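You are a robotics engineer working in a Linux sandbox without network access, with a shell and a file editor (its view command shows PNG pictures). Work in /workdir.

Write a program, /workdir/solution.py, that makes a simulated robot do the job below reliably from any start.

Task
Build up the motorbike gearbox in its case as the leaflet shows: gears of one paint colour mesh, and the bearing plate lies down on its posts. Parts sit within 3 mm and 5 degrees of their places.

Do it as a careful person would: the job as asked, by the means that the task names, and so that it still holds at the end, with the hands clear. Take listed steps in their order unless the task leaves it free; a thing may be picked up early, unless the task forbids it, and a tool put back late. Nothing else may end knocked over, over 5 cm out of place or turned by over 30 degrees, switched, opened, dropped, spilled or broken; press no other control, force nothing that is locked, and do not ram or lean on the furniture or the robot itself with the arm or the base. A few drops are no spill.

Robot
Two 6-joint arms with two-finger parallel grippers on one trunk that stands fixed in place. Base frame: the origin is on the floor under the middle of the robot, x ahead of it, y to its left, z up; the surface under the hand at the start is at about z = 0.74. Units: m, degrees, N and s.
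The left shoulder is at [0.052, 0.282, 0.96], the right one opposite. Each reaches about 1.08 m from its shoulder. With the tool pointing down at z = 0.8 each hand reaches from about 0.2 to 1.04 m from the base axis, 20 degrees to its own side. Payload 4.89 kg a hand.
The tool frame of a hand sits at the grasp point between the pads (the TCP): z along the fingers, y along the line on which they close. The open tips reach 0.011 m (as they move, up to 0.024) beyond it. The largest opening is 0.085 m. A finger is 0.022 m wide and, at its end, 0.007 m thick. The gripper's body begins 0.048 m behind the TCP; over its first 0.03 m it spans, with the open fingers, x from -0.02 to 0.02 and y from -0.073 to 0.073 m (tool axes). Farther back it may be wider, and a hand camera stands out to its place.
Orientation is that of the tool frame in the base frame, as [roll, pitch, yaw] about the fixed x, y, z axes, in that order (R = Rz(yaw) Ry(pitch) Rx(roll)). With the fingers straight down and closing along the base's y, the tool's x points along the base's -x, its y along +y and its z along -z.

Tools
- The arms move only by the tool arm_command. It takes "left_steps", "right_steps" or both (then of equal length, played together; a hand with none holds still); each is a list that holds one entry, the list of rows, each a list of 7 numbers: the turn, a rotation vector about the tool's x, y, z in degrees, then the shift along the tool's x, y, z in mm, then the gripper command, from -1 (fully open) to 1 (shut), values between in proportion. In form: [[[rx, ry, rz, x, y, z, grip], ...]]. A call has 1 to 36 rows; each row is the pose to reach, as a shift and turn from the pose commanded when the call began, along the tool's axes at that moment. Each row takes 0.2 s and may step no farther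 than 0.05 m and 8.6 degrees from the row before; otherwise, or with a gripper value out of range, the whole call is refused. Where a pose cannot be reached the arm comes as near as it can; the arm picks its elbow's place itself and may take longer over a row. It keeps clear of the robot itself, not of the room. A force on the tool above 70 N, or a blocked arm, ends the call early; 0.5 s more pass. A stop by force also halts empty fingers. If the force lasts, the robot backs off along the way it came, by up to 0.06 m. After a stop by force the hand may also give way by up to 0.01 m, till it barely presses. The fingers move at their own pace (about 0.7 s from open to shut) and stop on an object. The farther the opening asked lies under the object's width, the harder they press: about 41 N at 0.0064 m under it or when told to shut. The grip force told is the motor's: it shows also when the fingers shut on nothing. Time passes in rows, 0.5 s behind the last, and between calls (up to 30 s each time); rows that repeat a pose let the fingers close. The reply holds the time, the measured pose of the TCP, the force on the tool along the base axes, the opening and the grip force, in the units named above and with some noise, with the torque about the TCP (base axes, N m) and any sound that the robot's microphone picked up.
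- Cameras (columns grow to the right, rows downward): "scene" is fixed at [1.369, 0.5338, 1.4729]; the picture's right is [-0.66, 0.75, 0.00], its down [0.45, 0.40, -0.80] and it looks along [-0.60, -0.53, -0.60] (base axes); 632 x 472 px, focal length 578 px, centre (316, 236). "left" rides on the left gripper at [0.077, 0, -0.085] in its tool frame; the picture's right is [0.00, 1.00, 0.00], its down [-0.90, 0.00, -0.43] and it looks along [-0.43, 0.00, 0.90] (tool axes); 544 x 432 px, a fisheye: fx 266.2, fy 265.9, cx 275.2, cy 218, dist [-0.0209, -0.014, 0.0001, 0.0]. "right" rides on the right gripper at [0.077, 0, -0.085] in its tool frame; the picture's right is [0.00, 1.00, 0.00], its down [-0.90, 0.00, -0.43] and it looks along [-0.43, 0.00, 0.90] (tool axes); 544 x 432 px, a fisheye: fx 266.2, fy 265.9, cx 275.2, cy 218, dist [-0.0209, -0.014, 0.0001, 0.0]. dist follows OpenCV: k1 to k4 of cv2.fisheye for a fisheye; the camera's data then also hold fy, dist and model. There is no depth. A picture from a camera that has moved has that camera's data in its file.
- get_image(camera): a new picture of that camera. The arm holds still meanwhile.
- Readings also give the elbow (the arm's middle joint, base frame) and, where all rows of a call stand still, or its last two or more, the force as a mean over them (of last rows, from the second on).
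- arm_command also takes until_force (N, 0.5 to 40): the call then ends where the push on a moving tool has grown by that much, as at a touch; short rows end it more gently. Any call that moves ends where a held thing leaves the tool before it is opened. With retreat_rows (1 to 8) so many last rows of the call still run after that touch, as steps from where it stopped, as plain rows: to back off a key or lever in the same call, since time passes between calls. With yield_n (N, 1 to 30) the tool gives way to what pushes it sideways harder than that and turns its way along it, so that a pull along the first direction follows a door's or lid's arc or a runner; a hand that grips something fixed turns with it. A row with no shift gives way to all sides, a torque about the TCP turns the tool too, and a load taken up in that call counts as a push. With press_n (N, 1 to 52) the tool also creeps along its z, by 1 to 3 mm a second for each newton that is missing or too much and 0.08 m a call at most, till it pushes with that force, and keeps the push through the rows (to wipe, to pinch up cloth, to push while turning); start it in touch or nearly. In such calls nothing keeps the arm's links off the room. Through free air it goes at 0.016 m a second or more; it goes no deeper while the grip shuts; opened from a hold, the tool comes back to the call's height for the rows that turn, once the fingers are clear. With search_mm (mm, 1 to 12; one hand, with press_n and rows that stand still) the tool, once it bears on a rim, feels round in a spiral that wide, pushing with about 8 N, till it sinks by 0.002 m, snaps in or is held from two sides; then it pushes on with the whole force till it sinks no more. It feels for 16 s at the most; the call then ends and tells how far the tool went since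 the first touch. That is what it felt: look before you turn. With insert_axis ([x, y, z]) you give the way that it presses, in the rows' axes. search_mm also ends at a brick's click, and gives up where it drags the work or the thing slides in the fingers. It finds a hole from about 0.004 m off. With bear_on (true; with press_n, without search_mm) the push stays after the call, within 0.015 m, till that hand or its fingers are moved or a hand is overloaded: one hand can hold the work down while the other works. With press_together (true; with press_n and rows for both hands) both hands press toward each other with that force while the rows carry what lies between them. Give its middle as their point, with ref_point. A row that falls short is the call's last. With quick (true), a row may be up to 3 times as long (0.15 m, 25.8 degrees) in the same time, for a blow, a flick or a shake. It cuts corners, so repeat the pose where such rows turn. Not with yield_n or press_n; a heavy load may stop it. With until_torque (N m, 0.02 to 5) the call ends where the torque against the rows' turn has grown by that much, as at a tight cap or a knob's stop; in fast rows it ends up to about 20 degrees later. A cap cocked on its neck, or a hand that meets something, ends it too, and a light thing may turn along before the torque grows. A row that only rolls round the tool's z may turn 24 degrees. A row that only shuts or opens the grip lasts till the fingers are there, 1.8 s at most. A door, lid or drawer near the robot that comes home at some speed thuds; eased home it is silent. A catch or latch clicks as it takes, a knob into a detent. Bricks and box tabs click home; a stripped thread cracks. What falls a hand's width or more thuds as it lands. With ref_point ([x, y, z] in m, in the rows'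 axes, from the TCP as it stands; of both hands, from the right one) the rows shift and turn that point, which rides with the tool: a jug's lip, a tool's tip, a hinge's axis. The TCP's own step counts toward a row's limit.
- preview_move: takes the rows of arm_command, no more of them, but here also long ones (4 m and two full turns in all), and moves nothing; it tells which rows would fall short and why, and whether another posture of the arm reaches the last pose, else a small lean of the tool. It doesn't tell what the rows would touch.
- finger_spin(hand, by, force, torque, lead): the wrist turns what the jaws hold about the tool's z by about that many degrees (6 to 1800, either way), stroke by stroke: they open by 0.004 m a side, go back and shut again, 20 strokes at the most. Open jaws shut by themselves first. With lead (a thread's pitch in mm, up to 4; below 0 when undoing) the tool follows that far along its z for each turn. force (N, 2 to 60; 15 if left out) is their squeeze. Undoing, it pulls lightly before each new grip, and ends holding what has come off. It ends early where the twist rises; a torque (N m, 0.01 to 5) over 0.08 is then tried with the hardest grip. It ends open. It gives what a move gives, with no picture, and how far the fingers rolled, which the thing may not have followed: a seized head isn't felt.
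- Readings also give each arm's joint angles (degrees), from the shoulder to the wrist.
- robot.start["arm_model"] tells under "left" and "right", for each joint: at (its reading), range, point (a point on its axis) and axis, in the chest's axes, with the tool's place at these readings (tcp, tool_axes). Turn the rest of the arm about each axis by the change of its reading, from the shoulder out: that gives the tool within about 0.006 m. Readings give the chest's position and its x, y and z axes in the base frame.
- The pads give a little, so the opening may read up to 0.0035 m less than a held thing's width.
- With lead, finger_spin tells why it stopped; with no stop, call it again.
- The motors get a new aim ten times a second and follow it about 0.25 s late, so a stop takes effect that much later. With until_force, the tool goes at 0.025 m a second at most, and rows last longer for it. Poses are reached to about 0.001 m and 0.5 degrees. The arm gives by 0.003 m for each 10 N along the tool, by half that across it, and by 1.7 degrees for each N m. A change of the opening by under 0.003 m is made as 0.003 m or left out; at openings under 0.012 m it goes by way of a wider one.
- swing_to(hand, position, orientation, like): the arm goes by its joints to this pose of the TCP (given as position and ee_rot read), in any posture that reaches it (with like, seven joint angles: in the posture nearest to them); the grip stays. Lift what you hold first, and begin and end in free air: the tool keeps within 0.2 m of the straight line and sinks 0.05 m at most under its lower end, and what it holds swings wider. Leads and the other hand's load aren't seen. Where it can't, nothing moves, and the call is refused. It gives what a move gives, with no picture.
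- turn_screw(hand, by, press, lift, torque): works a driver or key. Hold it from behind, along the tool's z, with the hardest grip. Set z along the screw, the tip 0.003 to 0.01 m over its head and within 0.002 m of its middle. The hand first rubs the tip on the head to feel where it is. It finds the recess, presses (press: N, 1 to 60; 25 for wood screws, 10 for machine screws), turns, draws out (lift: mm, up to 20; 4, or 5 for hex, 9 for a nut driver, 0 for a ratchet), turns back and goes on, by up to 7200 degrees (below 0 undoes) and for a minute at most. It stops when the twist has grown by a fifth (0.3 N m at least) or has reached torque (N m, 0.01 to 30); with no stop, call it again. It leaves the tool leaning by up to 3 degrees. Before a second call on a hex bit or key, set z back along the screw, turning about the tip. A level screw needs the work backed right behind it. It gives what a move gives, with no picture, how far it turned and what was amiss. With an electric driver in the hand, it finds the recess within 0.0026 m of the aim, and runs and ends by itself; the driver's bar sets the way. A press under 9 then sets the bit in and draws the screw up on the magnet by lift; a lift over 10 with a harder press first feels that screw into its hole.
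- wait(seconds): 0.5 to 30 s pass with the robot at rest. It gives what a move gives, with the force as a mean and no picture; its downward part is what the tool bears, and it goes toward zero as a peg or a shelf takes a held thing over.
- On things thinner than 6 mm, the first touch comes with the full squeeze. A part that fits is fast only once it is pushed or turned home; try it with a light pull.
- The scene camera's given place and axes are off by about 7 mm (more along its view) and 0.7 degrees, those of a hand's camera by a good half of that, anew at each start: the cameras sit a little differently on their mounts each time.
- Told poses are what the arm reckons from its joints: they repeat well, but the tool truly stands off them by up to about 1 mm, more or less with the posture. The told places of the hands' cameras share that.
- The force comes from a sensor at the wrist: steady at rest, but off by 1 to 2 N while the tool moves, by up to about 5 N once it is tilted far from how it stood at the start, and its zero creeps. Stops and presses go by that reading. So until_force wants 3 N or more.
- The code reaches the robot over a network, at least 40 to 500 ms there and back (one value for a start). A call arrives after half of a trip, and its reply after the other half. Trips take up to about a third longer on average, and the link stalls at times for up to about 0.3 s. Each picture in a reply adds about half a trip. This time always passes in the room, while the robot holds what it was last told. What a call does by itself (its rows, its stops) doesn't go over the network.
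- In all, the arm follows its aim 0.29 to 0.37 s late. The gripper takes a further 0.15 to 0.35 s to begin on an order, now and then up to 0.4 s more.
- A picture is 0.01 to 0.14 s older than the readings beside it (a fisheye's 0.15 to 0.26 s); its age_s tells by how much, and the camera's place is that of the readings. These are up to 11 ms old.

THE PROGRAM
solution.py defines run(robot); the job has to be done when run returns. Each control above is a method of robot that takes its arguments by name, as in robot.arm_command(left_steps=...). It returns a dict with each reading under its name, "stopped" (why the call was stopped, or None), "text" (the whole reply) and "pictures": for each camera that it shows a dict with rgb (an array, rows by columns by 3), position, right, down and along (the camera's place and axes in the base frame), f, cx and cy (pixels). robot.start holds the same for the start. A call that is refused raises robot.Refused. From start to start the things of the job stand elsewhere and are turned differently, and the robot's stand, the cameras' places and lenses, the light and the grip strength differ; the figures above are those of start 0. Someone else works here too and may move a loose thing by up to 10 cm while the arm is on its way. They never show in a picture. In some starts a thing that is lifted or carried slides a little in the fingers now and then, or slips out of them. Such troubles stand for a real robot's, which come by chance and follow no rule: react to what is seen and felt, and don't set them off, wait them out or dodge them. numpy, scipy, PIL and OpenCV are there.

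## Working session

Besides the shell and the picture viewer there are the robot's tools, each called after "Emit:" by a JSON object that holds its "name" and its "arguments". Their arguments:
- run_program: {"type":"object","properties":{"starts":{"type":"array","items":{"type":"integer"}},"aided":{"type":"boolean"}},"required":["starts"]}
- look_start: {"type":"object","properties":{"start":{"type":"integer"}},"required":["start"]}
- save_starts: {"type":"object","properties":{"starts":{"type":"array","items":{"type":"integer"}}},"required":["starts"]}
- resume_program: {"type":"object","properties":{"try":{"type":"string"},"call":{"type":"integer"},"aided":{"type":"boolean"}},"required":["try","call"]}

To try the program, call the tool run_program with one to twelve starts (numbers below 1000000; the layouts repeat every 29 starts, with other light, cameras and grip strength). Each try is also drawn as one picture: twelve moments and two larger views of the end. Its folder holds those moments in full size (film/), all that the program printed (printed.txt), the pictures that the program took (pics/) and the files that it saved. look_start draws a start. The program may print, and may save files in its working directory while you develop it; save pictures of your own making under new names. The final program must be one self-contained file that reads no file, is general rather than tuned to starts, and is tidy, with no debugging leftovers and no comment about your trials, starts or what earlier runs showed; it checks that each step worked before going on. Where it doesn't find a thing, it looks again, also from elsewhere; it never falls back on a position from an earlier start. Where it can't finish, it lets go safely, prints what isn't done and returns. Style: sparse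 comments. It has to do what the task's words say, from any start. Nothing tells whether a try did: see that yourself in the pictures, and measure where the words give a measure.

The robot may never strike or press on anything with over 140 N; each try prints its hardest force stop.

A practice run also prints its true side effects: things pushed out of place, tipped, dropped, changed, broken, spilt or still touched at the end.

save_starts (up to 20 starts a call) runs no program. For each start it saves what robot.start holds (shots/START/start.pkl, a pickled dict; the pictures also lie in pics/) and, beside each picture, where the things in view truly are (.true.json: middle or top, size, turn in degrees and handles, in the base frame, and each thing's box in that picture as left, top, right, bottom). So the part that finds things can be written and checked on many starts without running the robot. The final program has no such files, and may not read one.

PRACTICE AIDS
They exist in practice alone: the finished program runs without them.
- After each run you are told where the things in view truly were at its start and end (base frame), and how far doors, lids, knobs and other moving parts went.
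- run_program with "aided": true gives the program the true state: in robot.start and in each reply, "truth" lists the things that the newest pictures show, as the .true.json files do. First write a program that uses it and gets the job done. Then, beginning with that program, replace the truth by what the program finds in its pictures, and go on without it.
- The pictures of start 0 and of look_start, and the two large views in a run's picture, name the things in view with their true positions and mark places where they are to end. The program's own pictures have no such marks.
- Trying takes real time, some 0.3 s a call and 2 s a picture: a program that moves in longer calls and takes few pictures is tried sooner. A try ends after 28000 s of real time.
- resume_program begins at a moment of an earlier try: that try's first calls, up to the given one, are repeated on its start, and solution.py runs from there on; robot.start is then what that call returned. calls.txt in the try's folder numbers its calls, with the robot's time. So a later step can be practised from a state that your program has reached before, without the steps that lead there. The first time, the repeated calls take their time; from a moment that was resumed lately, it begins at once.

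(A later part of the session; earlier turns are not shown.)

```bash
cd /workdir && wc src/p*.py && sed -n 1,420p src/p6_job.py
```

```text
  193  1063  8549 src/p1_view.py
  236  1385 10702 src/p2_arm.py
  224  1444 11769 src/p3_chart.py
  426  3116 23473 src/p4_parts.py
  134   855  7153 src/p5_room.py
  115   789  6745 src/p5b_fall.py
  564  3570 31486 src/p6_job.py
 1892 12222 99877 total

class Job:
    """Looks over the bench, then fits the parts one by one."""

    def __init__(self, robot):
        readings = dict(robot.start)
        self.robot, self.hands = robot, [Hand(robot, name, readings) for name in HANDS]
        self.hand, self.parts = self.hands[0], parts_in_order()
        self.case, self.clutter, self.rack_block = None, None, None
        self.leaflets, self.fixed, self.racked, self.round = [], [], [], []

    def loose(self, besides):
        """The other parts that lie about in known places."""
        return [part for part in self.parts if not (part is besides or part.fitted or part.centre is None)]

    def room(self, without=None, later=False):
        """The bench as it is, or as it will be later, when it is the turn of the part left out."""
        before = self.parts[:self.parts.index(without)] if later else []
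        blocks = [part.block() for part in self.parts if part.centre is not None and part not in (without, *before)]
        blocks += [block(*[part.place_in(self.case)] * 2, part.width / 2, part.seat + part.height) for part in before]
        return Room(self.leaflets, self.fixed + self.rack() + blocks, self.clutter)

    def go(self, hand, goal):
        """Brings a hand to a pose, the other one out of the way first."""
        if hand is not self.hand:
            self.go(self.hand, self.hand.rest)
            self.hand = hand
        route = self.room().route(hand, hand.pose, goal, hand.gap, hand.hold.balls if hand.hold else ())
        if route is None:
            raise Trouble(f'the {hand.name} arm finds no free way')
        hand.move(*route)

    def viewpoint(self, hand, point, distance, yaw, part):
        """(cost, pose) of the free pose that looks at a point most nearly from this distance and side."""
        turn, lean, farther = patch(np.arange(-180, 180, 15), np.arange(-50, 21, 10), (0, 0.03, 0.08)).T
        poses = hand.unwound(backed(make_pose(point, yaw + turn, lean), distance + farther))
        sight = np.linspace(point, poses[:, :3] + tool_axes(poses) @ CAMERA, 20)[2:]
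        hidden = self.room(part).distance(sight, 0).min(0) < 6 * MM
        cost = abs(turn) / 60 + abs(lean) / 25 + farther / 0.035 + 2 * hidden * (part is not None)
        cost[self.room().clearance(hand, poses, OPEN) < 0.015] = np.inf
        return cost.min(), poses[cost.argmin()]

    def look_from(self, hand, pose):
        self.go(hand, pose)
        if hand.grip > -1:
            hand.set_gap(OPEN)
        return hand.look().mask_leaflets(self.leaflets if self.clutter else [])

    def look_at(self, hand, point, distance, yaws, part=None):
        found = [self.viewpoint(hand, point, distance, yaw, part) for yaw in yaws]
        return [self.look_from(hand, pose) for cost, pose in found if np.isfinite(cost)]

    def survey(self):
        """Finds the case and the leaflets from high up; gives each hand's pictures."""
        views = {hand: [View(self.robot.start['pictures'][hand.name])] for hand in self.hands}
        for hand in self.hands:
            hand.move(shifted(hand.pose, 0.06 * UP), hand.rest)
        for turn in (0, 40):
            for hand in self.hands:
                for x, y, yaw, lean in SURVEY:
                    hand.move(make_pose((x, y * hand.side, TABLE + 0.345), (yaw + turn * (not lean)) * hand.side, lean))
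                    views[hand].append(hand.look())
                    self.round.append((hand, hand.pose, views[hand][-1]))
                hand.move(hand.rest)
                hand.tint = np.median([view.tint for view in views[hand]], 0)
            self.case = find_case(sum(views.values(), []))
            if self.case:
                self.leaflets = find_leaflets(sum(views.values(), []), self.case.middle)
                return views
        raise Trouble('the case was not found')

    def measure_case(self, views):
        """Each hand measures the case for itself, and with it how its camera sits."""
        self.fixed = [block(self.case.middle, self.case.middle, 1.0, SHAFT_TOP)]
        for hand in self.hands:
            for distance in (0.1, 0.13):
                yaws = hand.swing(self.case.middle) + np.array([-135, -70, 0, 70, 135])
                views[hand] += self.look_at(hand, self.case.middle + 0.06 * UP, distance, yaws)
                hand.mount, hand.case, holes_seen = calibrate(views[hand], self.case, np.zeros(6))
                if holes_seen >= 18:
                    break
            else:
                raise Trouble(f'the {hand.name} camera could not measure the case')
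            self.case = hand.case
            for yaw in np.arange(-22.5, -180, -45) * hand.side:
                for view in self.look_at(hand, self.case.middle + 0.06 * UP - 0.06 * heading(yaw), 0.1, [yaw]):
                    self.round.append((hand, hand.pose, view))
                    views[hand].append(view)
        self.fixed = self.case.blocks()

    def sightings(self, part, chart):
        """Where a chart shows the part, apart from the case, the rack and the other parts."""
        others = [other for other in self.parts if other.centre is not None and other is not part]
        alike = [other for other in others if other.paint == part.paint and other.name != part.name]
        taken = [other.block() for other in others if other.sure or other not in alike or not self.clutter]
        taken += self.rack() * ('shaft' not in part.name)
        vacant = ~covered(chart.points, taken, 4 * MM) & ~self.case.holds(chart.points)
        vacant &= np.min([apart(chart.points, hand.base) for hand in self.hands], 0) < 1.14
        if part.sure:
            vacant &= self.clutter.distance(chart.points.reshape(-1, 3)).reshape(vacant.shape) > 0
        return [found[1:] for found in part.sightings(chart, self.case, vacant) if not covered(found[1], taken, 4 * MM)]

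    def rack(self):
        """The rack runs on from the input shaft past the output shaft."""
        first, second = (part.centre for part in self.parts[:2])
        if self.rack_block is None and first is not None and second is not None and apart(first, second) < 0.06:
            way = heading(bearing(second - first))
            return [block(first - 0.005 * way, first + 0.205 * way, 0.022, TABLE + 0.022)]
        return self.rack_block or []

    def take_stock(self, views):
        self.leaflets = find_leaflets(views, self.case.middle)
        views = [view.mask_leaflets(self.leaflets) for view in views]
        chart = Chart(views, self.case.middle - 0.46, self.case.middle + 0.46, 2 * MM)
        for k in (PLATE, *range(2, 12), 1, 0, DRUM, 12, 13):
            part = self.parts[k]
            found = self.sightings(part, chart)
            if k == 0 and self.parts[1].centre is not None:
                part.last_seen = self.parts[1].centre
                found = [f for f in found if apart(f[0], part.last_seen) < 0.06]
            if found:
                part.centre, part.axis = found[0]
                part.hints = [centre for centre, _ in found[1:5]]
        self.clutter = Clutter(Chart(views, (0.25, -0.85), (1.2, 0.85), 4 * MM), self.case)
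        self.clutter.forget(self.room().blocks)

    def can_seat(self, hand, hold):
        """The handiest free pose in which a held part sits in its place, if there is one."""
        part = hold.part
        poses = hand.unwound(part.seatings(hold, hand.case))
        poses[:, 2] = np.maximum(poses[:, 2], SHAFT_TOP - PALM if isinstance(part, Ring) else 0)
        room, way = self.room(part), np.linspace(0, SHAFT_TOP + 0.015 - part.seat, 4)
        free = np.min([room.clearance(hand, shifted(poses, rise * UP), part.width + 0.01) for rise in way], 0)
        free = np.minimum(free, MM if abs(hold.upright_lean) < 2 else 6 * MM)
        return poses[free.argmax()] if (free > 0).any() else None

    def choose_grasp(self, part, hands, groups=None, later=False):
        """(hand, poses from the grasp outward, whether it can be fitted as it is then held), or None."""
        room, options = self.room(part, later), []
        for rank, poses in enumerate(list(part.grasps())[:groups]):
            for hand in hands:
                ways, free = room.ways_out(hand, part, poses, part.width + SPREAD)
                merit = np.minimum(free, 0.012) - abs(ways[:, 0, 3] - hand.pose[3]) * 1e-5 + 2 * MM * (hand is self.hand)
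                for k in np.argsort(-merit)[:2]:
                    if free[k] > 0.5 * MM:
                        direct = self.can_seat(hand, Hold(part, ways[k, 0], 0)) is not None
                        options.append(((free[k] > 3 * MM, direct, -rank, merit[k]), (hand, ways[k], direct)))
            if any(all(score[:2]) for score, _ in options):
                break
        return max(options, key=lambda option: option[0])[1] if options else None

    def handy_at(self, part, centre, axis, groups, to_fit):
        """Whether the part could be taken in its turn, or even fitted at once, from anywhere close to a place."""
        known, part.axis, handy = (part.centre, part.axis), axis, True
        for part.centre in centre + around(4) * 8 * MM:
            grasp = handy and self.choose_grasp(part, part.takers or self.hands, groups, later=True)
            handy = grasp and (grasp[2] or not to_fit)
        earlier = [other for other in self.loose(part) if self.parts.index(other) < self.parts.index(part)]
        handy = handy and all(self.in_reach(other) for other in earlier if to_fit and apart(other.centre, centre) < 0.14)
        part.centre, part.axis = known
        return handy

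    def nearest_hand(self, point):
        return min(self.hands, key=lambda hand: apart(point, hand.base) - 0.1 * (hand is self.hand))

    def search(self, part, spots):
        for spot in spots:
            spot, hand = at_height(spot, TABLE), self.nearest_hand(spot)
            views = self.look_at(hand, spot, 0.17, hand.swing(spot) + np.array([-120, 0, 120]))
            for centre, axis in self.sightings(part, Chart(views, spot - 0.2, spot + 0.2, 1.5 * MM))[:3] if views else ():
                yield centre, axis, False

    def compare(self, part):
        """Takes the first round of pictures again, and seeks the part in what is new in them."""
        pairs = [(self.look_from(hand, pose), earlier)
                 for hand, pose, earlier in sorted(self.round, key=lambda stop: stop[0] is not self.hand)
                 if self.room().clearance(hand, pose[None], OPEN, (), 1)[0] > 0.01]
        known = [other.block() for other in self.parts if other.centre is not None]
        change = Change(pairs, self.case, self.leaflets, self.fixed + self.rack(), known + self.racked)
        blobs = change.blobs(part.width)[:5]
        for blob in blobs:
            for centre, axis in self.sightings(part, Chart(change.views, blob - 0.2, blob + 0.2, 2 * MM))[:2]:
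                if apart(centre, blob) < abs(part.pieces()).max():
                    yield centre, axis, False
        fits = [change.fit(part, blob) for blob in blobs[:3]]
        for likeness, centre, axis in sorted(fits, key=lambda fit: 0.03 * part.doubts(fit[1]) - fit[0]):
            if likeness > 0.25:
                yield centre, axis, True

    def leads(self, part):
        """(centre, axis, whether askew) where the part may be: where it was, then ever farther from there."""
        if part.centre is not None:
            part.last_seen, part.centre = part.centre, None
            if not part.askew:
                yield part.last_seen, part.axis, False
        start = self.case.middle if part.last_seen is None else part.last_seen
        if not part.askew:
            yield from self.search(part, [start] + [hint for hint in part.hints if not covered(hint, self.room().blocks, 0)])
        yield from self.compare(part)
        spots = self.case.middle + patch(np.arange(-1.5, 2) * 0.2, np.arange(-2, 3) * 0.21)
        yield from self.search(part, sorted(spots, key=lambda spot: apart(spot, start)))

    def inspect(self, part, doubts):
        """Measures the part from close by, with the hand that is to take it; tells whether it is there."""
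        grasp = self.choose_grasp(part, self.hands)
        hand = grasp[0] if grasp else self.nearest_hand(part.centre)
        swing = hand.swing(part.centre)
        yaw = grasp[1][0, 3] if grasp else swing
        turns = np.arange(isinstance(part, Rod) + doubts, -1, -1) * np.copysign(80, swing - yaw)
        views = self.look_at(hand, part.centre, 0.1 if part.long else 0.07, yaw + turns, part)
        likeness, part.centre, part.axis = part.inspect(views)
        return likeness > part.least_likeness[doubts]

    def find(self, part):
        doubted, expected = [], part.centre
        for centre, axis, askew in self.leads(part):
            doubts = part.doubts(centre) + sum(apart(centre, place) < 0.01 for place in doubted)
            part.centre, part.axis, part.askew = centre, axis, askew
            if doubts < 8 if askew else doubts < 2 and self.inspect(part, doubts):
                break
            doubted.append(centre)
            part.centre = None
        else:
            raise Missing(f'the {part.name} was not found')
        for other in self.loose(part):
            if not askew and covered(other.centre, [part.block()], 0):
                other.centre, other.last_seen, other.sure = None, expected, False
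        part.hints, part.sure = [], True
        self.clutter.forget([part.block()] * (not askew) + self.rack())

    def take(self, hand, way, part, opening):
        grasp, lifted, clear = way
        hand.set_gap(opening)
        self.go(hand, clear)
        hand.probe(lifted, grasp)
        pose = hand.pose
        part.misleads.append(part.centre)
        if np.linalg.norm(pose[:3] - grasp[:3]) > (7 if part.askew else 2.5) * MM:
            hand.move(backed(pose, 0.02))
            raise Trouble(f'the fingers met something on their way to the {part.name}')
        hand.set_gap(0)
        out = [shifted(stage, pose[:3] - grasp[:3]) for stage in (lifted, clear)]
        if hand.gap > 2.5 * MM if part.askew else -2.5 * MM < hand.gap - part.width < 1.2 * MM:
            hand.hold, part.last_seen, part.centre = Hold(part, pose, hand.gap), part.centre, None
            if not (part.askew and hand.probe(out[0], force=25)):
                part.misleads.pop()
                return hand.move(*out, step=0.015)
        hand.release(opening - 10 * MM)
        hand.move(*out)
        raise Trouble(f'the fingers did not get the {part.name}')

    def choose_snatch(self, part, hands, spreads):
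        """(merit, hand, poses from the grasp outward, opening) however the part has fallen; it differs at each try."""
        room, options, random = self.room(part), [], np.random.default_rng(len(part.misleads))
        for hand, spread in itertools.product(hands, spreads):
            for width, poses, awkward in part.snatches(self.case.floors(part.centre)[-1], spread):
                ways, free = room.ways_out(hand, part, poses, width + spread)
                free = np.minimum(free, room.clearance(hand, ways[:, 0], width - 2 * MM))
                merit = (np.minimum(free, 3 * MM) + spread / 3) / MM - awkward + 0.3 * len(part.misleads) * random.random()
                merit[free < -(2.5 + 0.3 * part.doubts(part.centre)) * MM] = -np.inf
                options.append((merit.max(), hand, ways[merit.argmax()], width + spread))
        return max(options, key=lambda option: option[0])

    def retrieve(self, part):
        """Takes a part however it has fallen; tells whether there was a way."""
        merit, hand, way, opening = self.choose_snatch(part, self.hands, (SPREAD, SPREAD / 2))
        if np.isfinite(merit):
            part.askew = True
            self.take(hand, way, part, opening)
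        return np.isfinite(merit)

    def plan_drag(self, part):
        """(hand, pose with the shut finger tips on the part, stroke) that draws it to where it can be taken best."""
        room, balls, centre, options = self.room(part), part.balls(), part.centre, []
        yaw, lean, offset = patch(self.case.angle + np.arange(0, 360, 30), np.arange(-45, 46, 15), (-0.35, 0, 0.35)).T
        points = centre + min(part.width, part.height) / 2 * UP + heading(yaw) * offset[:, None] * part.width
        poses = pinch(points, yaw, lean, 0, 10 * MM * np.sign(lean))
        for angle, length in itertools.product(self.case.angle + np.arange(0, 360, 20), (0.007, 0.014, 0.022, 0.032)):
            path = np.linspace(np.zeros(3), length * heading(angle), 9)
            gaps = room.distance(balls[:, :3] + path[:, None], balls[:, 3])
            for hand in self.hands if (gaps > np.minimum(gaps[0], 0) - 2 * MM).all() else ():
                free = np.min([room.clearance(hand, hand.unwound(shifted(poses, shift)), -5 * MM)
                               for shift in (0.02 * UP, *path[::4])], 0)
                if free.max() > -MM:
                    pose = hand.unwound(poses[np.argmax(np.minimum(free / MM, 3) - abs(lean) / 45 - abs(offset))])
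                    part.centre = centre + path[-1]
                    merit = max(self.choose_snatch(part, [hand], [SPREAD / 2])[0], -15) + min(gaps[-1].min() / MM, 2)
                    options.append((merit - part.doubts(part.centre), hand, pose, path[-1]))
                    break
        part.centre = centre
        return max(options, key=lambda option: option[0])[1:] if options else None

    def drag(self, part):
        plan = self.plan_drag(part)
        part.misleads += [part.centre] * (1 if plan else 3)
        if plan is None:
            raise Trouble(f'the {part.name} lies where the fingers cannot get at it')
        hand, pose, stroke = plan
        hand.set_gap(0)
        self.go(hand, shifted(pose, 0.02 * UP))
        if hand.probe(shifted(pose, -6 * MM * UP)):
            pose = shifted(hand.pose, -2 * MM * UP)
            hand.probe(pose, shifted(pose, stroke), force=20)
        hand.move(shifted(hand.pose, 4 * MM * UP), backed(shifted(hand.pose, 4 * MM * UP), 0.02), step=0.015)

    def put(self, hand, pose, leeway):
        """Lowers the held part to this pose and lets go, if it gets that near."""
        hold, part = hand.hold, hand.hold.part
        self.go(hand, shifted(pose, 0.03 * UP))
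        hand.settle(shifted(pose, 0.03 * UP), 0.7 * MM)
        hand.probe(shifted(pose, -4 * MM * UP), force=3.5)
        if hand.position[2] - pose[2] > leeway:
            hand.move(shifted(hand.pose, 0.025 * UP), step=0.015)
            return False
        part.centre, part.axis = part.rested(*hold.placed(pose)) if part.askew else hold.placed(pose)
        part.askew = False
        hand.release(part.width + 6 * MM)
        hand.move(backed(hand.pose, part.height - part.bite + 0.02), step=0.015)
        return True

    def set_down(self, hand):
        """Stands the held part on a free spot, or lays it there, so that it can be taken better."""
        hold, room = hand.hold, self.room()
        part, spots = hold.part, self.case.middle + patch(np.arange(-0.24, 0.25, 0.03), np.arange(-0.36, 0.37, 0.03))
        spots = spots[(room.distance(spots + 5 * MM * UP, part.width / 2) > 0.03) & ~self.case.holds(spots)]
        spots = sorted(spots, key=lambda s: apart(s, hand.position) + apart(s, self.case.middle) + apart(s, hand.base))
        ways = [(hold.upright_lean, 1), (hold.resting_lean, 4)][::-1 if part.long else 1]
        for lean, groups in [(np.clip(hold.resting_lean, -45, 45), 4), (hold.pose[4], 12)] if part.askew else ways:
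            for spot in spots[:40]:
                poses = hand.unwound(hold.poses(spot + hold.hang(lean) * UP, np.arange(0, 360, 15), lean))
                free = np.min([room.clearance(hand, stage, part.width + SPREAD, hold.balls)
                               for stage in (poses, shifted(poses, 0.03 * UP), backed(poses, 0.04))], 0)
                for pose in sorted(poses[free > 6 * MM], key=lambda p: abs(p[3] - hand.pose[3]))[:12:3]:
                    centre, axis = part.rested(*hold.placed(pose))
                    if self.handy_at(part, centre, axis, groups, axis[2] or part.long):
                        if self.put(hand, pose, 0.035 if part.long or part.askew else 9 * MM):
                            return
                        break
        raise Trouble(f'there is no free spot for the {part.name}')

    def lower(self, hand, part, seated):
        """Feels the held part into its hole or onto its shaft, and a gear into mesh."""
        def rise():
            return hand.position[2] - seated[2]

        mouth = part.mouth - hand.hold.placed(seated)[0][2] + part.height / 2
        slide = part.slide(hand.look(), *hand.hold.placed(hand.pose)) @ heading(seated[3])
        for count, (along, across) in enumerate(TRIES):
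            if count == 1 and isinstance(part, Rod):
                # A rod may have slid down in the fingers; a touch beside the hole tells how far.
                beside = shifted(seated, 11.5 * MM * heading(self.case.angle + 90))
                hand.move(shifted(hand.pose, 0.028 * UP), shifted(beside, (rise() + 0.028) * UP), step=0.015)
                hand.probe(shifted(beside, (mouth - 2 * MM) * UP))
                seated = shifted(seated, (rise() - mouth) * UP)
                hand.move(shifted(hand.pose, 8 * MM * UP))
            aim = shifted(seated, turned(np.array([along * MM - slide, across * MM, 0]), seated[3]))
            if not hand.probe(shifted(aim, (mouth + 8 * MM) * UP)):
                hand.settle(shifted(aim, (mouth + 8 * MM) * UP))
                hand.probe(shifted(aim, -MM * UP), force=6)
            if part.tight:
                hand.press(40, search_mm=4)
                return
            if rise() < mouth - 4 * MM:
                break
            hand.move(shifted(hand.pose, 8 * MM * UP))
        else:
            raise Trouble(f'the {part.name} does not go in')
        for turn in (1, -1, 2, -2, 3, -3, 0.5, -0.5, 1.5, -1.5, 2.5, -2.5) if part.teeth else ():
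            if rise() > 4 * MM:
                hand.move(shifted(hand.pose, 2 * MM * UP), make_pose(aim[:3] + (rise() + 2 * MM) * UP, aim[3] + turn * 60 / part.teeth))
                hand.probe(make_pose(aim[:3] - MM * UP, hand.pose[3]), force=6)

    def press_home(self, part):
        """Bears on the fitted part with the finger tips; tells how far it stands above its place."""
        heights = []
        for hole, gap in part.touches():
            top, options = part.seat + part.height, []
            for hand in self.hands:
                poses = hand.unwound(make_pose(at_height(hand.case.holes[hole], OVER), hand.case.angle + np.array([0, 180])))
                cost = abs(poses[:, 3] - hand.pose[3]) + 400 * (hand is not self.hand)
                options += zip(cost + 1000 * (self.room().clearance(hand, poses, gap, (), 1) < 0), (hand, hand), poses)
            _, hand, above = min(options, key=lambda option: option[0])
            self.go(hand, above)
            hand.set_gap(gap)
            hand.settle(above, 0.8 * MM)
            hand.probe(make_pose(at_height(above, top + TIPS - 5 * MM), above[3]))
            height = hand.position[2] - TIPS - top
            if height > (-3 * MM if part.tight else 1.5 * MM):
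                height = hand.press(part.push, top + TIPS + 0.7 * MM) - TIPS - top
            hand.move(above, step=0.02)
            heights.append(height)
        return max(heights, key=abs)

    def seat(self, hand, part, seated):
        above = shifted(seated, (SHAFT_TOP + 0.015 - part.seat) * UP)
        try:
            self.go(hand, above)
            self.lower(hand, part, seated)
        except Slipped as trouble:
            if apart(hand.position, above) > 0.01:
                raise
            print(f'Feeling for it: {trouble} over its place.')
        part.let_go = True
        hand.release(part.width)
        hand.move(shifted(hand.pose, max(OVER - hand.position[2], 0) * UP), step=0.02)

    def confirm(self, part):
        height = self.press_home(part)
        part.last_seen, part.fitted, part.stuck = part.place_in(self.hand.case), abs(height) < 2.2 * MM, height > 2.2 * MM
        part.let_go = part.tight and part.stuck and height < 9 * MM
        if height > -2.2 * MM:
            part.centre, part.axis = part.last_seen + height * UP, part.axis_in(self.hand.case)
        if not part.fitted:
            raise Trouble(f'the {part.name} is not home: the fingers felt {height / MM:+.0f} mm')

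    def plan_sweep(self, part, holds):
        """(hand, hold, pose beside the part, stroke) with which a slanting rod pushes a far part within reach."""
        room, radius = self.room(part), (part.height if part.lying else part.width) / 2
        for push in np.vstack([around(36) * length for length in np.arange(0.03 if part.lying else 0.045, 0.16, 0.015)]):
            if room.distance(np.linspace(part.centre, part.centre + push), radius).min() < 5 * MM:
```

```bash
cd /workdir && sed -n 420,570p src/p6_job.py; awk 'length>125 {print FILENAME": "FNR": "length}' src/p*.py; python -m pyflakes solution.py 2>&1 | head
```

```text
            if room.distance(np.linspace(part.centre, part.centre + push), radius).min() < 5 * MM:
                continue
            yaw, stroke = wrap(bearing(push) + 90, 180), push + RUN_UP * unit(push)
            foot = part.centre - unit(push) * (radius + 5.5 * MM + RUN_UP) + 2.5 * MM * heading(yaw) * (not part.lying)
            for (hand, hold), tilt in itertools.product(holds, (55, 50, 45, 40)):
                centre = backed(make_pose(at_height(foot, TABLE + 5 * MM), yaw, tilt), hold.part.height / 2)[:3]
                pose = hand.unwound(hold.poses(centre, yaw, hold.upright_lean + tilt))
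                path = np.linspace(pose, shifted(pose, stroke), 8)
                free = room.clearance(hand, np.r_[path, shifted(path, 0.04 * UP)], hold.part.width, hold.balls).min()
                if free > 5 * MM:
                    if self.handy_at(part, *part.rested(part.centre + push, UP), 8 if part.lying else 12, False):
                        return hand, hold, pose, stroke
                    break
        return None

    def sweep_in(self, part):
        """Pushes a part that is out of reach along the bench with a shaft or the drum; tells whether it could."""
        rods = [rod for rod in self.loose(part) if isinstance(rod, Rod) and rod.long]
        for rod in rods:
            if rod.misleads:
                self.find(rod)
        grasps = {(hand, rod): self.choose_grasp(rod, [hand]) for rod in rods for hand in self.hands if not rod.askew}
        plan = self.plan_sweep(part, [(hand, Hold(rod, grasp[1][0], 0)) for (hand, rod), grasp in grasps.items() if grasp])
        if plan is None:
            return self.hand_over(part, [rod for rod in rods if self.in_reach(rod) and not rod.lying])
        hand, hold, pose, stroke = plan
        way = grasps[hand, hold.part][1]
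        self.take(hand, way, hold.part, hold.part.width + SPREAD)
        self.go(hand, shifted(pose, 0.04 * UP))
        hand.probe(pose)
        hand.probe(shifted(hand.pose, stroke), force=10)
        part.centre = part.centre + stroke - RUN_UP * unit(stroke)
        beside = shifted(hand.pose, -RUN_UP * unit(stroke))
        hand.move(beside, shifted(beside, 0.04 * UP), step=0.015)
        if not self.put(hand, way[0], 9 * MM):
            self.set_down(hand)
        self.find(part)
        return True

    def hand_over(self, part, rods):
        """Picks up a rod for the hand that could sweep a part in with it; tells whether there was one."""
        plan = self.plan_sweep(part, [(hand, Hold(rod, rod.pinches(0, 0)[0], 0)) for rod in rods for hand in self.hands])
        if plan:
            hand, rod = plan[0], plan[1].part
            rod.takers = [hand]
            self.pick_up(rod)
        return bool(plan)

    def unblock(self, part, groups):
        """Picks up a neighbour that keeps the hand from a part; tells whether there was one."""
        others = [other for other in self.loose(part) if 'shaft' not in other.name]
        for other in sorted(others, key=lambda other: apart(other.centre, part.centre))[:4]:
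            place, other.centre = other.centre, None
            helps, other.centre = self.choose_grasp(part, self.hands, groups), place
            if helps and self.choose_grasp(other, self.hands, 12):
                self.find(other)
                self.pick_up(other)
                return True
        return False

    def pick_up(self, part):
        """Takes a part, or else does what lets it be taken next time."""
        if part.askew:
            if part.doubts(part.centre) % 3 == 2 or not self.retrieve(part):
                self.drag(part)
            return
        for groups in (12, None):
            grasp = self.choose_grasp(part, [self.hand], 12) or self.choose_grasp(part, self.hands, groups)
            if grasp:
                return self.take(*grasp[:2], part, part.width + SPREAD)
            if self.unblock(part, groups) or part.lying and self.retrieve(part) or groups and self.sweep_in(part):
                return
        if not self.retrieve(part):
            part.misleads.append(part.centre)
            raise Trouble(f'the {part.name} lies where the fingers cannot get at it')

    def in_reach(self, part):
        return part.centre is not None and not part.askew and bool(self.choose_grasp(part, self.hands, 12, later=True))

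    def bring_in_reach(self, part):
        """Moves a part that could not be taken in its turn; tells whether there is no more to do."""
        if not self.in_reach(part):
            self.find(part)
            if not self.in_reach(part):
                self.pick_up(part)
                return False
        return True

    def fit(self, part):
        if not part.let_go:
            if not part.stuck:
                self.find(part)
            part.stuck = False
            self.pick_up(part)
            seated = self.can_seat(self.hand, self.hand.hold) if part.centre is None and not part.askew else None
            if seated is None:
                return False
            self.seat(self.hand, part, seated)
        self.confirm(part)
        return True

    def persist(self, step, part):
        """Repeats a step, each time with empty fingers, till it tells that it is done."""
        for _ in range(16):
            try:
                if self.hand.hold:
                    self.set_down(self.hand)
                if step(part):
                    return
            except Missing:
                raise
            except (Trouble, self.robot.Refused) as trouble:
                print(f'Trying again: {trouble}.')
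        raise Trouble(f'too many tries with the {part.name}')

    def build(self):
        views = self.survey()
        self.measure_case(views)
        self.take_stock(sum(views.values(), []))
        for k in (DRUM, 1, 0):
            self.find(self.parts[k])
        self.rack_block, self.racked = self.rack(), [shaft.block() for shaft in self.parts[:2]]
        for part in self.parts * 2:
            try:
                self.persist(self.bring_in_reach, part)
            except Trouble as trouble:
                print(f'Left for later: {trouble}.')
        for part in self.parts:
            self.persist(self.fit, part)

    def finish(self):
        if self.hand.hold:
            self.set_down(self.hand)
        self.go(self.hand, self.hand.rest)


def run(robot):
    job = Job(robot)
    for stage in (job.build, job.finish):
        try:
            stage()
        except Exception as trouble:
            print(f'Stopped: {trouble}.')
    left = [part.name for part in job.parts if not part.fitted]
    print(f'Not fitted: {", ".join(left)}.' if left else 'The gearbox is built up.')
src/p4_parts.py: 139: 130
src/p4_parts.py: 230: 133
src/p4_parts.py: 250: 128
src/p4_parts.py: 418: 130
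src/p4_parts.py: 421: 136
src/p6_job.py: 370: 136
python3.13: No module named pyflakes
```

```bash
cd /workdir && cat src/p4_parts.py
```

```text
def best_views(views, points):
    """The nearest of the pictures that show these points, and not from too low."""
    middle = points.mean(0)
    views = [v for v in views if v.read(points, 'clear').mean() > 0.9 and unit(v.place - middle)[2] > 0.45]
    views.sort(key=lambda v: v.grain(middle))
    return [v for v in views[:5] if v.grain(middle) < 1.5 * views[0].grain(middle)]


def cylinder(radius, low, high):
    return np.vstack([around(12) * radius + z * UP for z in (low, high)])


class Part:
    """A loose part. Its axis points from its foot to its head; hole and seat tell where the foot goes."""
    bite, offsets, push, teeth, paint, least_likeness = 3.5 * MM, (), 12, 0, 'steel', (0.5, 0.3)
    lying = long = tight = False

    def __init__(self, name, hole, seat, width, height):
        self.name, self.hole = name, hole
        self.seat, self.width, self.height = TABLE + seat * MM, width * MM, height * MM
        self.centre, self.axis, self.last_seen = None, UP, None
        self.sure = self.askew = self.let_go = self.stuck = self.fitted = False
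        self.mouth, self.hints, self.misleads, self.takers = SHAFT_TOP, [], [], []

    def sightings(self, chart, case, vacant):
        """(likeness, centre, axis) of all that looks like this part in a vacant place, the best first."""
        found = [self.examine(chart.views, *guess) for guess in self.guesses(chart, case, vacant)]
        found = [(like * ramp(apart(centre, case.middle), 1.0, 0.35), centre, axis) for like, centre, axis in found]
        return sorted((f for f in found if f[0] > 0.25), key=lambda f: -f[0])

    def inspect(self, views):
        """(likeness, centre, axis) from close by."""
        return self.examine(views, self.centre, self.axis)

    def doubts(self, place):
        """How often it could not be taken there."""
        return sum(apart(place, other) < 0.01 for other in self.misleads)

    def axis_in(self, case):
        return UP

    def place_in(self, case):
        """Where its centre belongs."""
        return at_height(case.holes[self.hole], self.seat + self.height / 2)

    def tilt(self, yaw):
        """How far it is tipped toward a yaw."""
        return np.degrees(np.arctan2(self.axis @ heading(yaw), self.axis[2]))

    def rested(self, centre, axis):
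        """Its centre and axis once it has come to rest on the bench."""
        return at_height(centre, TABLE + self.height / 2), UP

    def top(self):
        return self.balls()[:, 2:].sum(1).max()

    def block(self):
        return block(self.centre, self.centre, self.width / 2, self.top())

    def pieces(self):
        """The corners of its convex pieces, its axis upright."""
        return np.array([cylinder(self.width / 2 - 0.5 * MM, -self.height / 2, self.height / 2)])

    def turns(self):
        """Rotation vectors for some of the ways in which it may have fallen."""
        return np.vstack([np.zeros(3), around(8) * np.pi / 4, around(16)[:8] * np.pi / 2])

    def yaws(self, step):
        return np.arange(0, 360, step)

    def pinches(self, leans, offsets, step=10):
        yaw, lean, offset = patch(self.yaws(step), leans, offsets).T
        point = self.centre + (self.bite - self.height / 2) * UP
        return pinch(point + heading(yaw) * offset[:, None], yaw, lean, self.width, 7 * MM * np.clip(lean / 20, -1, 1))

    def grasps(self):
        """Groups of poses in which the pads close on it, the handiest first."""
        yield self.pinches(0, 0)
        for lean in range(0, 55, 5):
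            yield self.pinches((lean, -lean), (0, *self.offsets))
        for short in (3, 6, 8):
            yield self.pinches(np.arange(35, 56, 2.5), -short * MM, 2.5)

    def snatches(self, floor, spread):
        """For taking it however it has fallen: (its width between the pads, poses, how awkward each is)."""
        corners = self.pieces().reshape(-1, 3) @ frame(self.axis)
        length = np.ptp(corners @ self.axis) if self.long else 0.025
        lean, offset, depth = patch(np.arange(-45, 46, 15), np.linspace(-0.2, 0.2, 5), (-3, 0, 3, 10)).T
        for yaw in bearing(self.axis) + np.arange(0, 360, 15):
            points = self.centre + np.outer(offset * length, self.axis if self.long else heading(yaw))
            points[:, 2] = np.clip(points[:, 2] - depth * MM, TABLE + floor + 2 * MM, self.top() - 5 * MM)
            width, crosswise = np.ptp(corners @ heading(yaw + 90)), abs(self.axis @ heading(yaw + 90))
            if width < OPEN - SPREAD:
                yield (width, pinch(points, yaw, lean, width, 9 * MM * np.clip(lean / 20, -1, 1)),
                       abs(lean) / 45 + 5 * abs(offset) + 3 * crosswise + np.interp(depth, (-3, 3, 10), (4, 1, 0)))

    def seatings(self, hold, case):
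        """Poses in which it sits in its place, the handiest first."""
        yaws = case.angle + np.array([0, 180, 10, 190, -10, 170] if abs(hold.upright_lean) < 2 else [])
        return hold.poses(self.place_in(case), yaws, 0)

    def slide(self, view, centre, axis):
        """How far from this centre it shows in the fingers."""
        return np.zeros(3)

    def touches(self):
        """Over which holes the finger tips bear on it once it is fitted, and at which opening."""
        return [(self.hole, 0.0)]


class Ring(Part):
    """A gear or a collar, known by its bore, its colour and how far out that reaches."""

    def __init__(self, name, hole, seat, width, height, paint, painted, teeth):
        super().__init__(name, hole, seat, width, height)
        self.paint, self.painted, self.teeth = paint, painted * MM, teeth

    def guesses(self, chart, case, vacant):
        paint, bench = chart.mean(0.012, self.paint, 'bench')
        terms = [(paint, around(36) * (self.painted - 2 * MM), 1.0), (paint, around(36) * (self.painted + 3 * MM), -0.7),
                 (bench, around(36) * (self.width / 2 + 8 * MM), 0.3)]
        score, turn = chart.sweep(terms)
        return [(place + (self.height / 2 + case.floors(place)[0]) * UP, UP)
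                for _, place, _ in chart.peaks(score * vacant, turn, 0.55, 0.012)[:6]]

    def balls(self):
        rim = around(12) @ frame(self.axis) * (self.width - self.height) / 2
        return np.c_[self.centre + rim, np.full(12, self.height / 2)]

    def snatches(self, floor, spread):
        """Where there is little room, it is taken by its wall, with the corner of one finger in the bore."""
        yield from super().snatches(floor, spread)
        yaw, lean, side = patch(np.arange(0, 360, 10), (-45, -35, 35, 45), (1, -1)).T
        wall, ways = self.width / 2 - BORE + MM, heading(yaw + 90 * side)
        points = self.centre + self.axis * self.height / 2 - 5 * MM * UP + ways * (3.5 * MM + (wall + spread) / 2)
        if self.axis[2] > 0.85:
            yield wall, pinch(points, yaw, lean, wall, 11 * MM * np.sign(lean)), 1 + spread / (3 * MM) + 5 * abs(ways @ self.axis)

    def slide(self, view, centre, axis):
        top = centre + self.height / 2 * UP
        bore = find_hole(view, top, BORE, 8 * MM)
        return np.zeros(3) if bore is None else bore - top

    def touches(self):
        return [(self.hole, 0.018)]

    def by_bore(self, views, top):
        matches, offsets = zip(*(hole_map(v, top, BORE, 5 * MM) for v in views))
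        return top + offsets[0].reshape(-1, 3)[sum(matches).argmax()]

    def by_outline(self, views, top):
        spokes, radii = around(36), self.width / 2 + np.arange(-3, 6, 0.25) * MM
        for _ in range(6):
            rim = top - self.height / 2 * UP + spokes[:, None] * radii[:, None]
            hues = np.array([-np.diff(np.log(v.colour(rim) + 4)[..., 1:])[..., 0] for v in views])
            hues -= np.median(hues[..., -4:], (1, 2), keepdims=True)
            inside = ramp(hues / np.maximum(np.median(hues.max(2), 1), 0.1)[:, None, None], 0.2, 0.6)
            reach = np.maximum.accumulate(inside[..., ::-1], 2).sum(2).mean(0) * 0.25 * MM
            top = top + 2 * np.clip(reach - np.median(reach), -2 * MM, 2 * MM) @ spokes / len(spokes)
        return top

    def examine(self, views, centre, axis):
        top, spokes = centre + self.height / 2 * UP, around(36)
        views = best_views(views, top + spokes * self.width / 2)
        if not views:
            return 0, centre, axis
        top = self.by_bore(views, top) if self.teeth else self.by_outline(views, top)
        bores = [trace_ring(v, top, BORE) for v in views]
        top = np.median([c for c, radius, scatter in bores if abs(radius - BORE) < MM and scatter < 0.3 * MM] or [top], 0)
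        radii = np.arange(8 * MM, self.width / 2 + 8 * MM, 0.25 * MM)
        layers = np.array([v.read(top + spokes[:, None] * radii[:, None], self.paint, 'bench', 'green') for v in views])
        paint, bench, green = layers.mean((0, 2))
        edge = np.argmax(np.append(paint[4:-1] < 0.5 * paint[:8].max(), True)) + 4
        excess = radii[edge] - self.painted
        if self.paint == 'blue' and bench[-1] > 0.9:
            excess = (excess + radii[np.argmax(bench > 0.5)] - self.width / 2) / 2
        likeness = np.exp(-(excess / (1.3 * MM + 0.03 * self.painted)) ** 2) * ramp(bench[-1] + green[-1], 0.15, 0.5)
        likeness *= ramp(paint[max(edge - 12, 2)] - paint[min(edge + 16, len(radii) - 1)], 0.35, 0.65)
        if self.paint == 'yellow' and self.painted < 15 * MM:
            toothless = [ramp(v.read(top + spokes * 14.2 * MM, 'plain').mean(), 0.05, 0.015) for v in views]
            brassy = [max(v.brassy(top + spokes * 9.7 * MM), 0.6 * (v.grain(top) < 0.7 * MM)) for v in views]
            brass = np.mean(np.multiply(toothless, brassy))
            likeness *= 1 - 0.75 * (brass if self.teeth else 1 - brass)
        return likeness, top - self.height / 2 * UP, UP


class Rod(Part):
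    """A shaft, the drum or a dowel: round steps (length, width), known by their outline and shade."""

    def __init__(self, name, hole, seat, steps, width, bite, shade):
        super().__init__(name, hole, seat, width, sum(length for length, _ in steps))
        self.levels = np.cumsum([0] + [length for length, _ in steps]) * MM - self.height / 2
        self.radii, self.shade = np.array([0] + [across / 2 for _, across in steps] + [0]) * MM, shade
        self.bite, self.mouth, self.long = bite * MM, TABLE + HOLE_TOP[hole], len(steps) > 1
        self.least_likeness = (0.36, 0.31) if self.long else (0.46, 0.46)
        if not self.long:
            self.offsets, self.push, self.tight = (6 * MM, -6 * MM), 50, True

    @property
    def lying(self):
        return self.axis[2] < UPRIGHT

    def rested(self, centre, axis):
        if axis[2] > UPRIGHT:
            return super().rested(centre, axis)
        return at_height(centre, TABLE + self.width / 4 + self.radii.max() / 2), heading(bearing(axis))

    def block(self):
        ends = self.line(self.centre, self.axis, -0.45, 0.45)
        return block(ends[0], ends[-1], self.width / 2, self.top())

    def balls(self):
        along = np.linspace(-1, 1, 13) * (self.height / 2 - self.radii[1])
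        radii = np.minimum(self.radii[np.searchsorted(self.levels, along)], self.height / 2 - abs(along))
        return np.c_[self.centre + np.outer(along, self.axis), radii]

    def pieces(self):
        return np.array([cylinder(*step) for step in zip(self.radii[1:], self.levels, self.levels[1:])])

    def grasps(self):
        """A lying one is taken with the hand leaning over its head, so that a quarter turn stands it up."""
        if not self.lying:
            yield from super().grasps()
            return
        head, way, _ = patch([1] if self.long else [1, -1], [1, -1]).T
        points = self.centre + np.outer(head, self.axis) * 7 * MM - UP * min(self.width / 2 - 1.5 * MM, 10 * MM)
        for lean in (55, 50, 60, 45, 40, 35, 65, 0, 10, 20, 30):
            yield pinch(points, bearing(np.outer(-head * way, self.axis)), way * lean, self.width, way * 11 * MM * min(lean / 20, 1))

    def seatings(self, hold, case):
        if not self.long:
            return super().seatings(hold, case)
        turns = sorted(np.arange(0, 360, 15), key=lambda turn: abs(wrap(turn, 180)))
        return hold.poses(self.place_in(case), case.angle + np.array(turns), hold.upright_lean)

    def guesses(self, chart, case, vacant):
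        tip, both, standing, lying = self.radii[1], np.array([-1, 1]), [], []
        vacant = vacant * (ndimage.uniform_filter(chart.mean(0.012, 'plain', 'bench')[1], int(0.06 / chart.step)) > 0.15)
        cuts = ((0.101, 'plain'), (0.101, 'steel')) if self.long else ((0.012, 'steel'), (0.024, 'steel'))
        cut = np.mean([chart.mean(*c)[0] for c in cuts], 0)
        score, turn = chart.sweep([(cut, around(12) * tip / 2, 1), (cut, around(36) * (tip + 5 * MM), -1)])
        score *= 1 + ndimage.maximum_filter(chart.mean(0.006, 'green')[0], int(0.02 / chart.step))
        for _, place, _ in chart.peaks(score * vacant, turn, 0.15, 0.008)[:80]:
            floors = (0.0, 6 * MM) if 'shaft' in self.name else case.floors(place)
            standing += [(place + (self.height / 2 + floor) * UP, UP) for floor in floors]
        steel, = chart.mean(0.015 if self.width > 0.02 else 0.006, 'steel')
        along = np.outer(both, self.height / 2 - np.arange(3, 13) * MM).ravel()
        score, turn = chart.sweep([(steel, patch(along, both * tip / 2), 1), (steel, patch(along, both * (tip + 4 * MM)), -0.7),
                                   (steel, patch(both * (self.height / 2 + 4 * MM), 0), -0.3)], np.arange(0, 180, 5))
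        for _, place, angle in chart.peaks(score * vacant, turn, 0.4, 0.012)[:10]:
            centre, axis = self.rested(place, heading(angle))
            lying.append((centre + case.floors(place)[0] * UP, axis))
        guesses = []
        for group, count in ((standing, 8), (lying, 3)):
            guesses += sorted(group, key=lambda g: -self.likeness(chart.views, *g, 2 * MM))[:count]
        return guesses + [(centre, -axis) for centre, axis in guesses if not axis[2] and self.long]

    def inspect(self, views):
        axes = [self.axis, -self.axis][:1 + self.long] if self.lying else [UP]
        found = [self.examine(views, self.centre, axis) for axis in axes]
        if 'shaft' in self.name and not self.lying and found[0][0] < self.least_likeness[0]:
            leaning = [self.examine(views, self.centre, axis) for axis in unit(UP + 0.1 * around(8))]
            found += [(0.85 * likeness, centre, axis) for likeness, centre, axis in leaning]
        return max(found, key=lambda f: f[0])

    def line(self, centre, axis, start, end):
        return centre + np.outer(np.linspace(start, end, 13) * self.height, axis)

    def likeness(self, views, centre, axis, play=0.0):
        views = best_views(views, self.line(centre, axis, -0.5, 0.5))
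        if not views:
            return 0
        shifts, found = np.unique(patch([-play, 0, play], [-play, 0, play]), axis=0), []
        ends = centre + np.outer([1] if axis[2] else [1, -1], axis) * (self.height / 2 - 7 * MM * (1 - axis[2]))
        beside = np.outer([1, -1], np.cross(axis, UP)) * 11 * MM
        for view in views:
            rim, out = self.outline(view, centre, axis)
            strength = edge_strength(view, rim, out, shifts).max()
            if not self.long:
                bench, green = np.mean(view.read(rim + 4 * MM * out, 'bench', 'green'), 1)
                strength *= ramp(bench + green, 0.15, 0.6) * (1 + 0.7 * green)
            steel = view.read(ends[:, None] + around(8) * 2.5 * MM, 'steel').mean(1)
            steel *= 1 - view.read(ends[:, None] + beside, 'steel').mean(1) * (1 - axis[2])
            light, bare = view.read(self.line(centre, axis, -0.3, 0.3), 'light', 'bench')
            if self.width < 0.02 and not axis[2]:
                strength *= ramp(bare.mean(), 0.55, 0.25)
            found.append((strength, steel.min(), np.median(light) - 0.4 * (1 - axis[2])))
        strength, steel, shade = np.median(found, 0)
        return strength * ramp(steel, 0.15, 0.6) * np.interp(shade, self.shade, (0, 1, 1, 0))

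    def outline(self, view, centre, axis):
        """Points of the outline as this camera sees it, and the way out at each."""
        sight = centre - view.place
        side = unit(np.cross(axis, sight) + 1e-9)
        away, arc, rows = np.cross(side, axis), heading(np.linspace(20, 160, 7))[:, :2], []
        for k, level in enumerate(self.levels):
            radius, end = self.radii[k:k + 2].max(), np.sign(self.radii[k] - self.radii[k + 1]) * axis
            if abs(self.radii[k] - self.radii[k + 1]) > 2 * MM:
                far = away * -np.sign((sight + level * axis) @ end)
                rows += [(level * axis + radius * out, np.cross(axis, out), out + end) for out in arc @ (side, far)]
            if k:
                back = min(self.radii[k] / (sight @ away), 0.7)
                flanks = [way * np.sqrt(1 - back ** 2) * side - back * away for way in (1, -1)]
                count = int(np.sqrt((level - self.levels[k - 1]) / MM)) + 2
                rows += [(t * axis + self.radii[k] * out, axis, out)
                         for t in np.linspace(self.levels[k - 1], level, count)[1:-1] for out in flanks]
        points, along, out = np.array(rows).swapaxes(0, 1)
        normal = unit(np.cross(along, points + sight))
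        return centre + points, normal * np.sign((normal * out).sum(1, keepdims=True))

    def align(self, views, centre, axis, ways, reach, swivel):
        """Shifts it along two ways, and swivels it between them, till its outline lies on the pictures' edges."""
        grid = patch(np.linspace(-1, 1, 9), np.linspace(-1, 1, 9))[:, :2] @ ways
        for scale in (1, 0.35, 0.12):
            trials = []
            for angle in np.unique(np.linspace(-1, 1, 7) * swivel * scale):
                trial, shifts = Rotation.from_rotvec(np.cross(*ways) * angle, degrees=True).apply(axis), grid * reach * scale
                edge = np.mean([edge_strength(v, *self.outline(v, centre, trial), shifts) for v in views], 0)
                trials.append((edge.max(), centre + shifts[edge.argmax()], trial))
            strength, centre, axis = max(trials, key=lambda t: t[0])
        return strength, centre, axis

    def examine(self, views, centre, axis):
        views = best_views(views, self.line(centre, axis, -0.5, 0.5))
        if views:
            _, centre, axis = self.align(views, centre, axis, heading([0, 90]), 4 * MM, 0 if axis[2] else 8)
        return self.likeness(views, centre, axis), centre, axis


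def edge_strength(view, points, out, shifts):
    """For each shift of an outline, how much the colours on its two sides differ (0 to 1)."""
    insets = np.array([0.6, 1.6])[:, None, None, None] * max(view.grain(points[0]), 0.8 * MM)
    points = points + shifts[:, None]
    inner, outer = np.log(view.colour(np.array([points - insets * out, points + insets * out])) + 12)
    clear = view.read(points[len(shifts) // 2], 'clear')
    return (np.tanh(np.linalg.norm(inner - outer, axis=-1) / 0.6) * clear).mean(0).sum(1) / (clear.sum() + 0.1)


class Plate(Part):
    """The bearing plate; its axis runs along the row of its holes."""
    bite, offsets, push, long = 2.5 * MM, (0.02, -0.02, 0.04, -0.04), 20, True

    def place_in(self, case):
        return at_height(case.middle, self.seat + self.height / 2)

    def axis_in(self, case):
        return heading(case.angle)

    def tilt(self, yaw):
        return wrap(super().tilt(yaw) - 90, 180)

    def rested(self, centre, axis):
        return at_height(centre, TABLE + self.height / 2), heading(bearing(axis))

    def block(self):
        ends = self.holes(self.centre, self.axis)
        return block(ends[0], ends[-1], 0.022, self.top())

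    def balls(self):
        grid = patch(0, (-0.015, 0, 0.015), np.linspace(-0.091, 0.091, 16)) @ frame(self.axis)
        return np.c_[self.centre + grid, np.full(len(grid), self.height / 2)]

    def pieces(self):
        return np.array([patch((-0.005, 0.005), (-0.02, 0.02), (z, z + 0.048)) for z in np.arange(-2, 2) * 0.048])

    def turns(self):
        return Rotation.from_euler('yz', patch(90, np.arange(0, 180, 10))[:, :2], degrees=True).as_rotvec()

    def yaws(self, step):
        return bearing(self.axis) + np.array([0, 180])

    def seatings(self, hold, case):
        yaws = [hold.pose[3] + case.angle - hold.angle] if abs(hold.upright_lean) < 2 else []
        return hold.poses(self.place_in(case), yaws, 0)

    def slide(self, view, centre, axis):
        holes = self.holes(centre, axis)
        found = [find_hole(view, hole, radius, 8 * MM) for hole, radius in zip(holes, HOLE_RADIUS)]
        return np.median([f - hole for f, hole in zip(found, holes) if f is not None] or [np.zeros(3)], 0)

    def touches(self):
        return [(0, 0.018), (4, 0.018)]

    def holes(self, centre, axis):
        return centre + np.outer(HOLE_ROW, axis) + self.height / 2 * UP

    def guesses(self, chart, case, vacant):
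        plain, bench = chart.mean(0.012, 'plain', 'bench')
        along, across = np.linspace(-0.09, 0.09, 30), np.linspace(-0.015, 0.015, 6)
        terms = [(plain, patch(along, [-0.016, 0.016]), 0.3), (bench, patch(along, [-0.026, 0.026]), 0.3),
                 (plain, patch([-0.093, 0.093], across), 0.2), (bench, patch([-0.101, 0.101], across), 0.2)]
        score, turn = chart.sweep(terms, np.arange(0, 180, 3))
        peaks = chart.peaks(score * vacant, turn, 0.6, 0.05)[:3]
        return [(place + self.height / 2 * UP, way * heading(angle)) for _, place, angle in peaks for way in (1, -1)]

    def examine(self, views, centre, axis, reach=6 * MM):
        rows, places = [], []
        for row, hole, radius in zip(HOLE_ROW, self.holes(centre, axis), HOLE_RADIUS):
            found = [find_hole(v, hole, radius, reach) for v in best_views(views, hole + around(8) * radius)]
            found = [f for f in found if f is not None]
            if found:
                rows.append(row)
                places.append(np.median(found, 0))
        if len(rows) < 3:
            return 0, centre, axis
        axis = unit(np.polyfit(rows, places, 1)[0] * (1, 1, 0))
        middles = np.array(places) - np.outer(rows, axis)
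        scatter = apart(middles, middles.mean(0)).max()
        return len(rows) / 5 * ramp(scatter, 3 * MM, MM), at_height(middles.mean(0), centre[2]), axis


def parts_in_order():
    shaft = [(20, 11), (3, 19), (58, 13.4), (17, 11)]
    parts = [Rod('input shaft', 2, 12, shaft, 13.4, 52, (-1.25, -1.0, 0.2, 0.4)),
             Rod('output shaft', 3, 12, shaft, 13.4, 52, (-4, -3, -1.2, -0.95))]
    pairs = [('white', 'plain', (3, 59, 28.3, 33), (2, 28, 13.0, 15)), ('yellow', 'yellow', (3, 54, 20.5, 30), (2, 34, 12.5, 18)),
             ('red', 'red', (3, 49, 17.5, 27), (2, 39, 13.7, 21)), ('blue', 'blue', (2, 45.5, 16.9, 25), (3, 42, 15.3, 23))]
    for level, (colour, paint, *gears) in enumerate(pairs):
        parts += [Ring(f'{colour} {"input" if hole == 2 else "output"} gear', hole, 36.5 + 12 * level, width, 12, paint, painted, teeth)
                  for hole, width, painted, teeth in gears]
    parts += [Ring('thrust collar', hole, 84.3, 24, 10, 'yellow', 11.8, 0) for hole in (2, 3)]
    parts += [Rod('case dowel', hole, 84, [(26, 10)], 10, 16, (-4, -3, -0.85, -0.6)) for hole in (0, 4)]
    parts += [Rod('selector drum', 1, 12, [(22, 11), (60, 29.5), (16, 11)], 29.5, 68, (-1.8, -1.4, 0.1, 0.4))]
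    return parts + [Plate('bearing plate', None, 96, 40, 10)]
```

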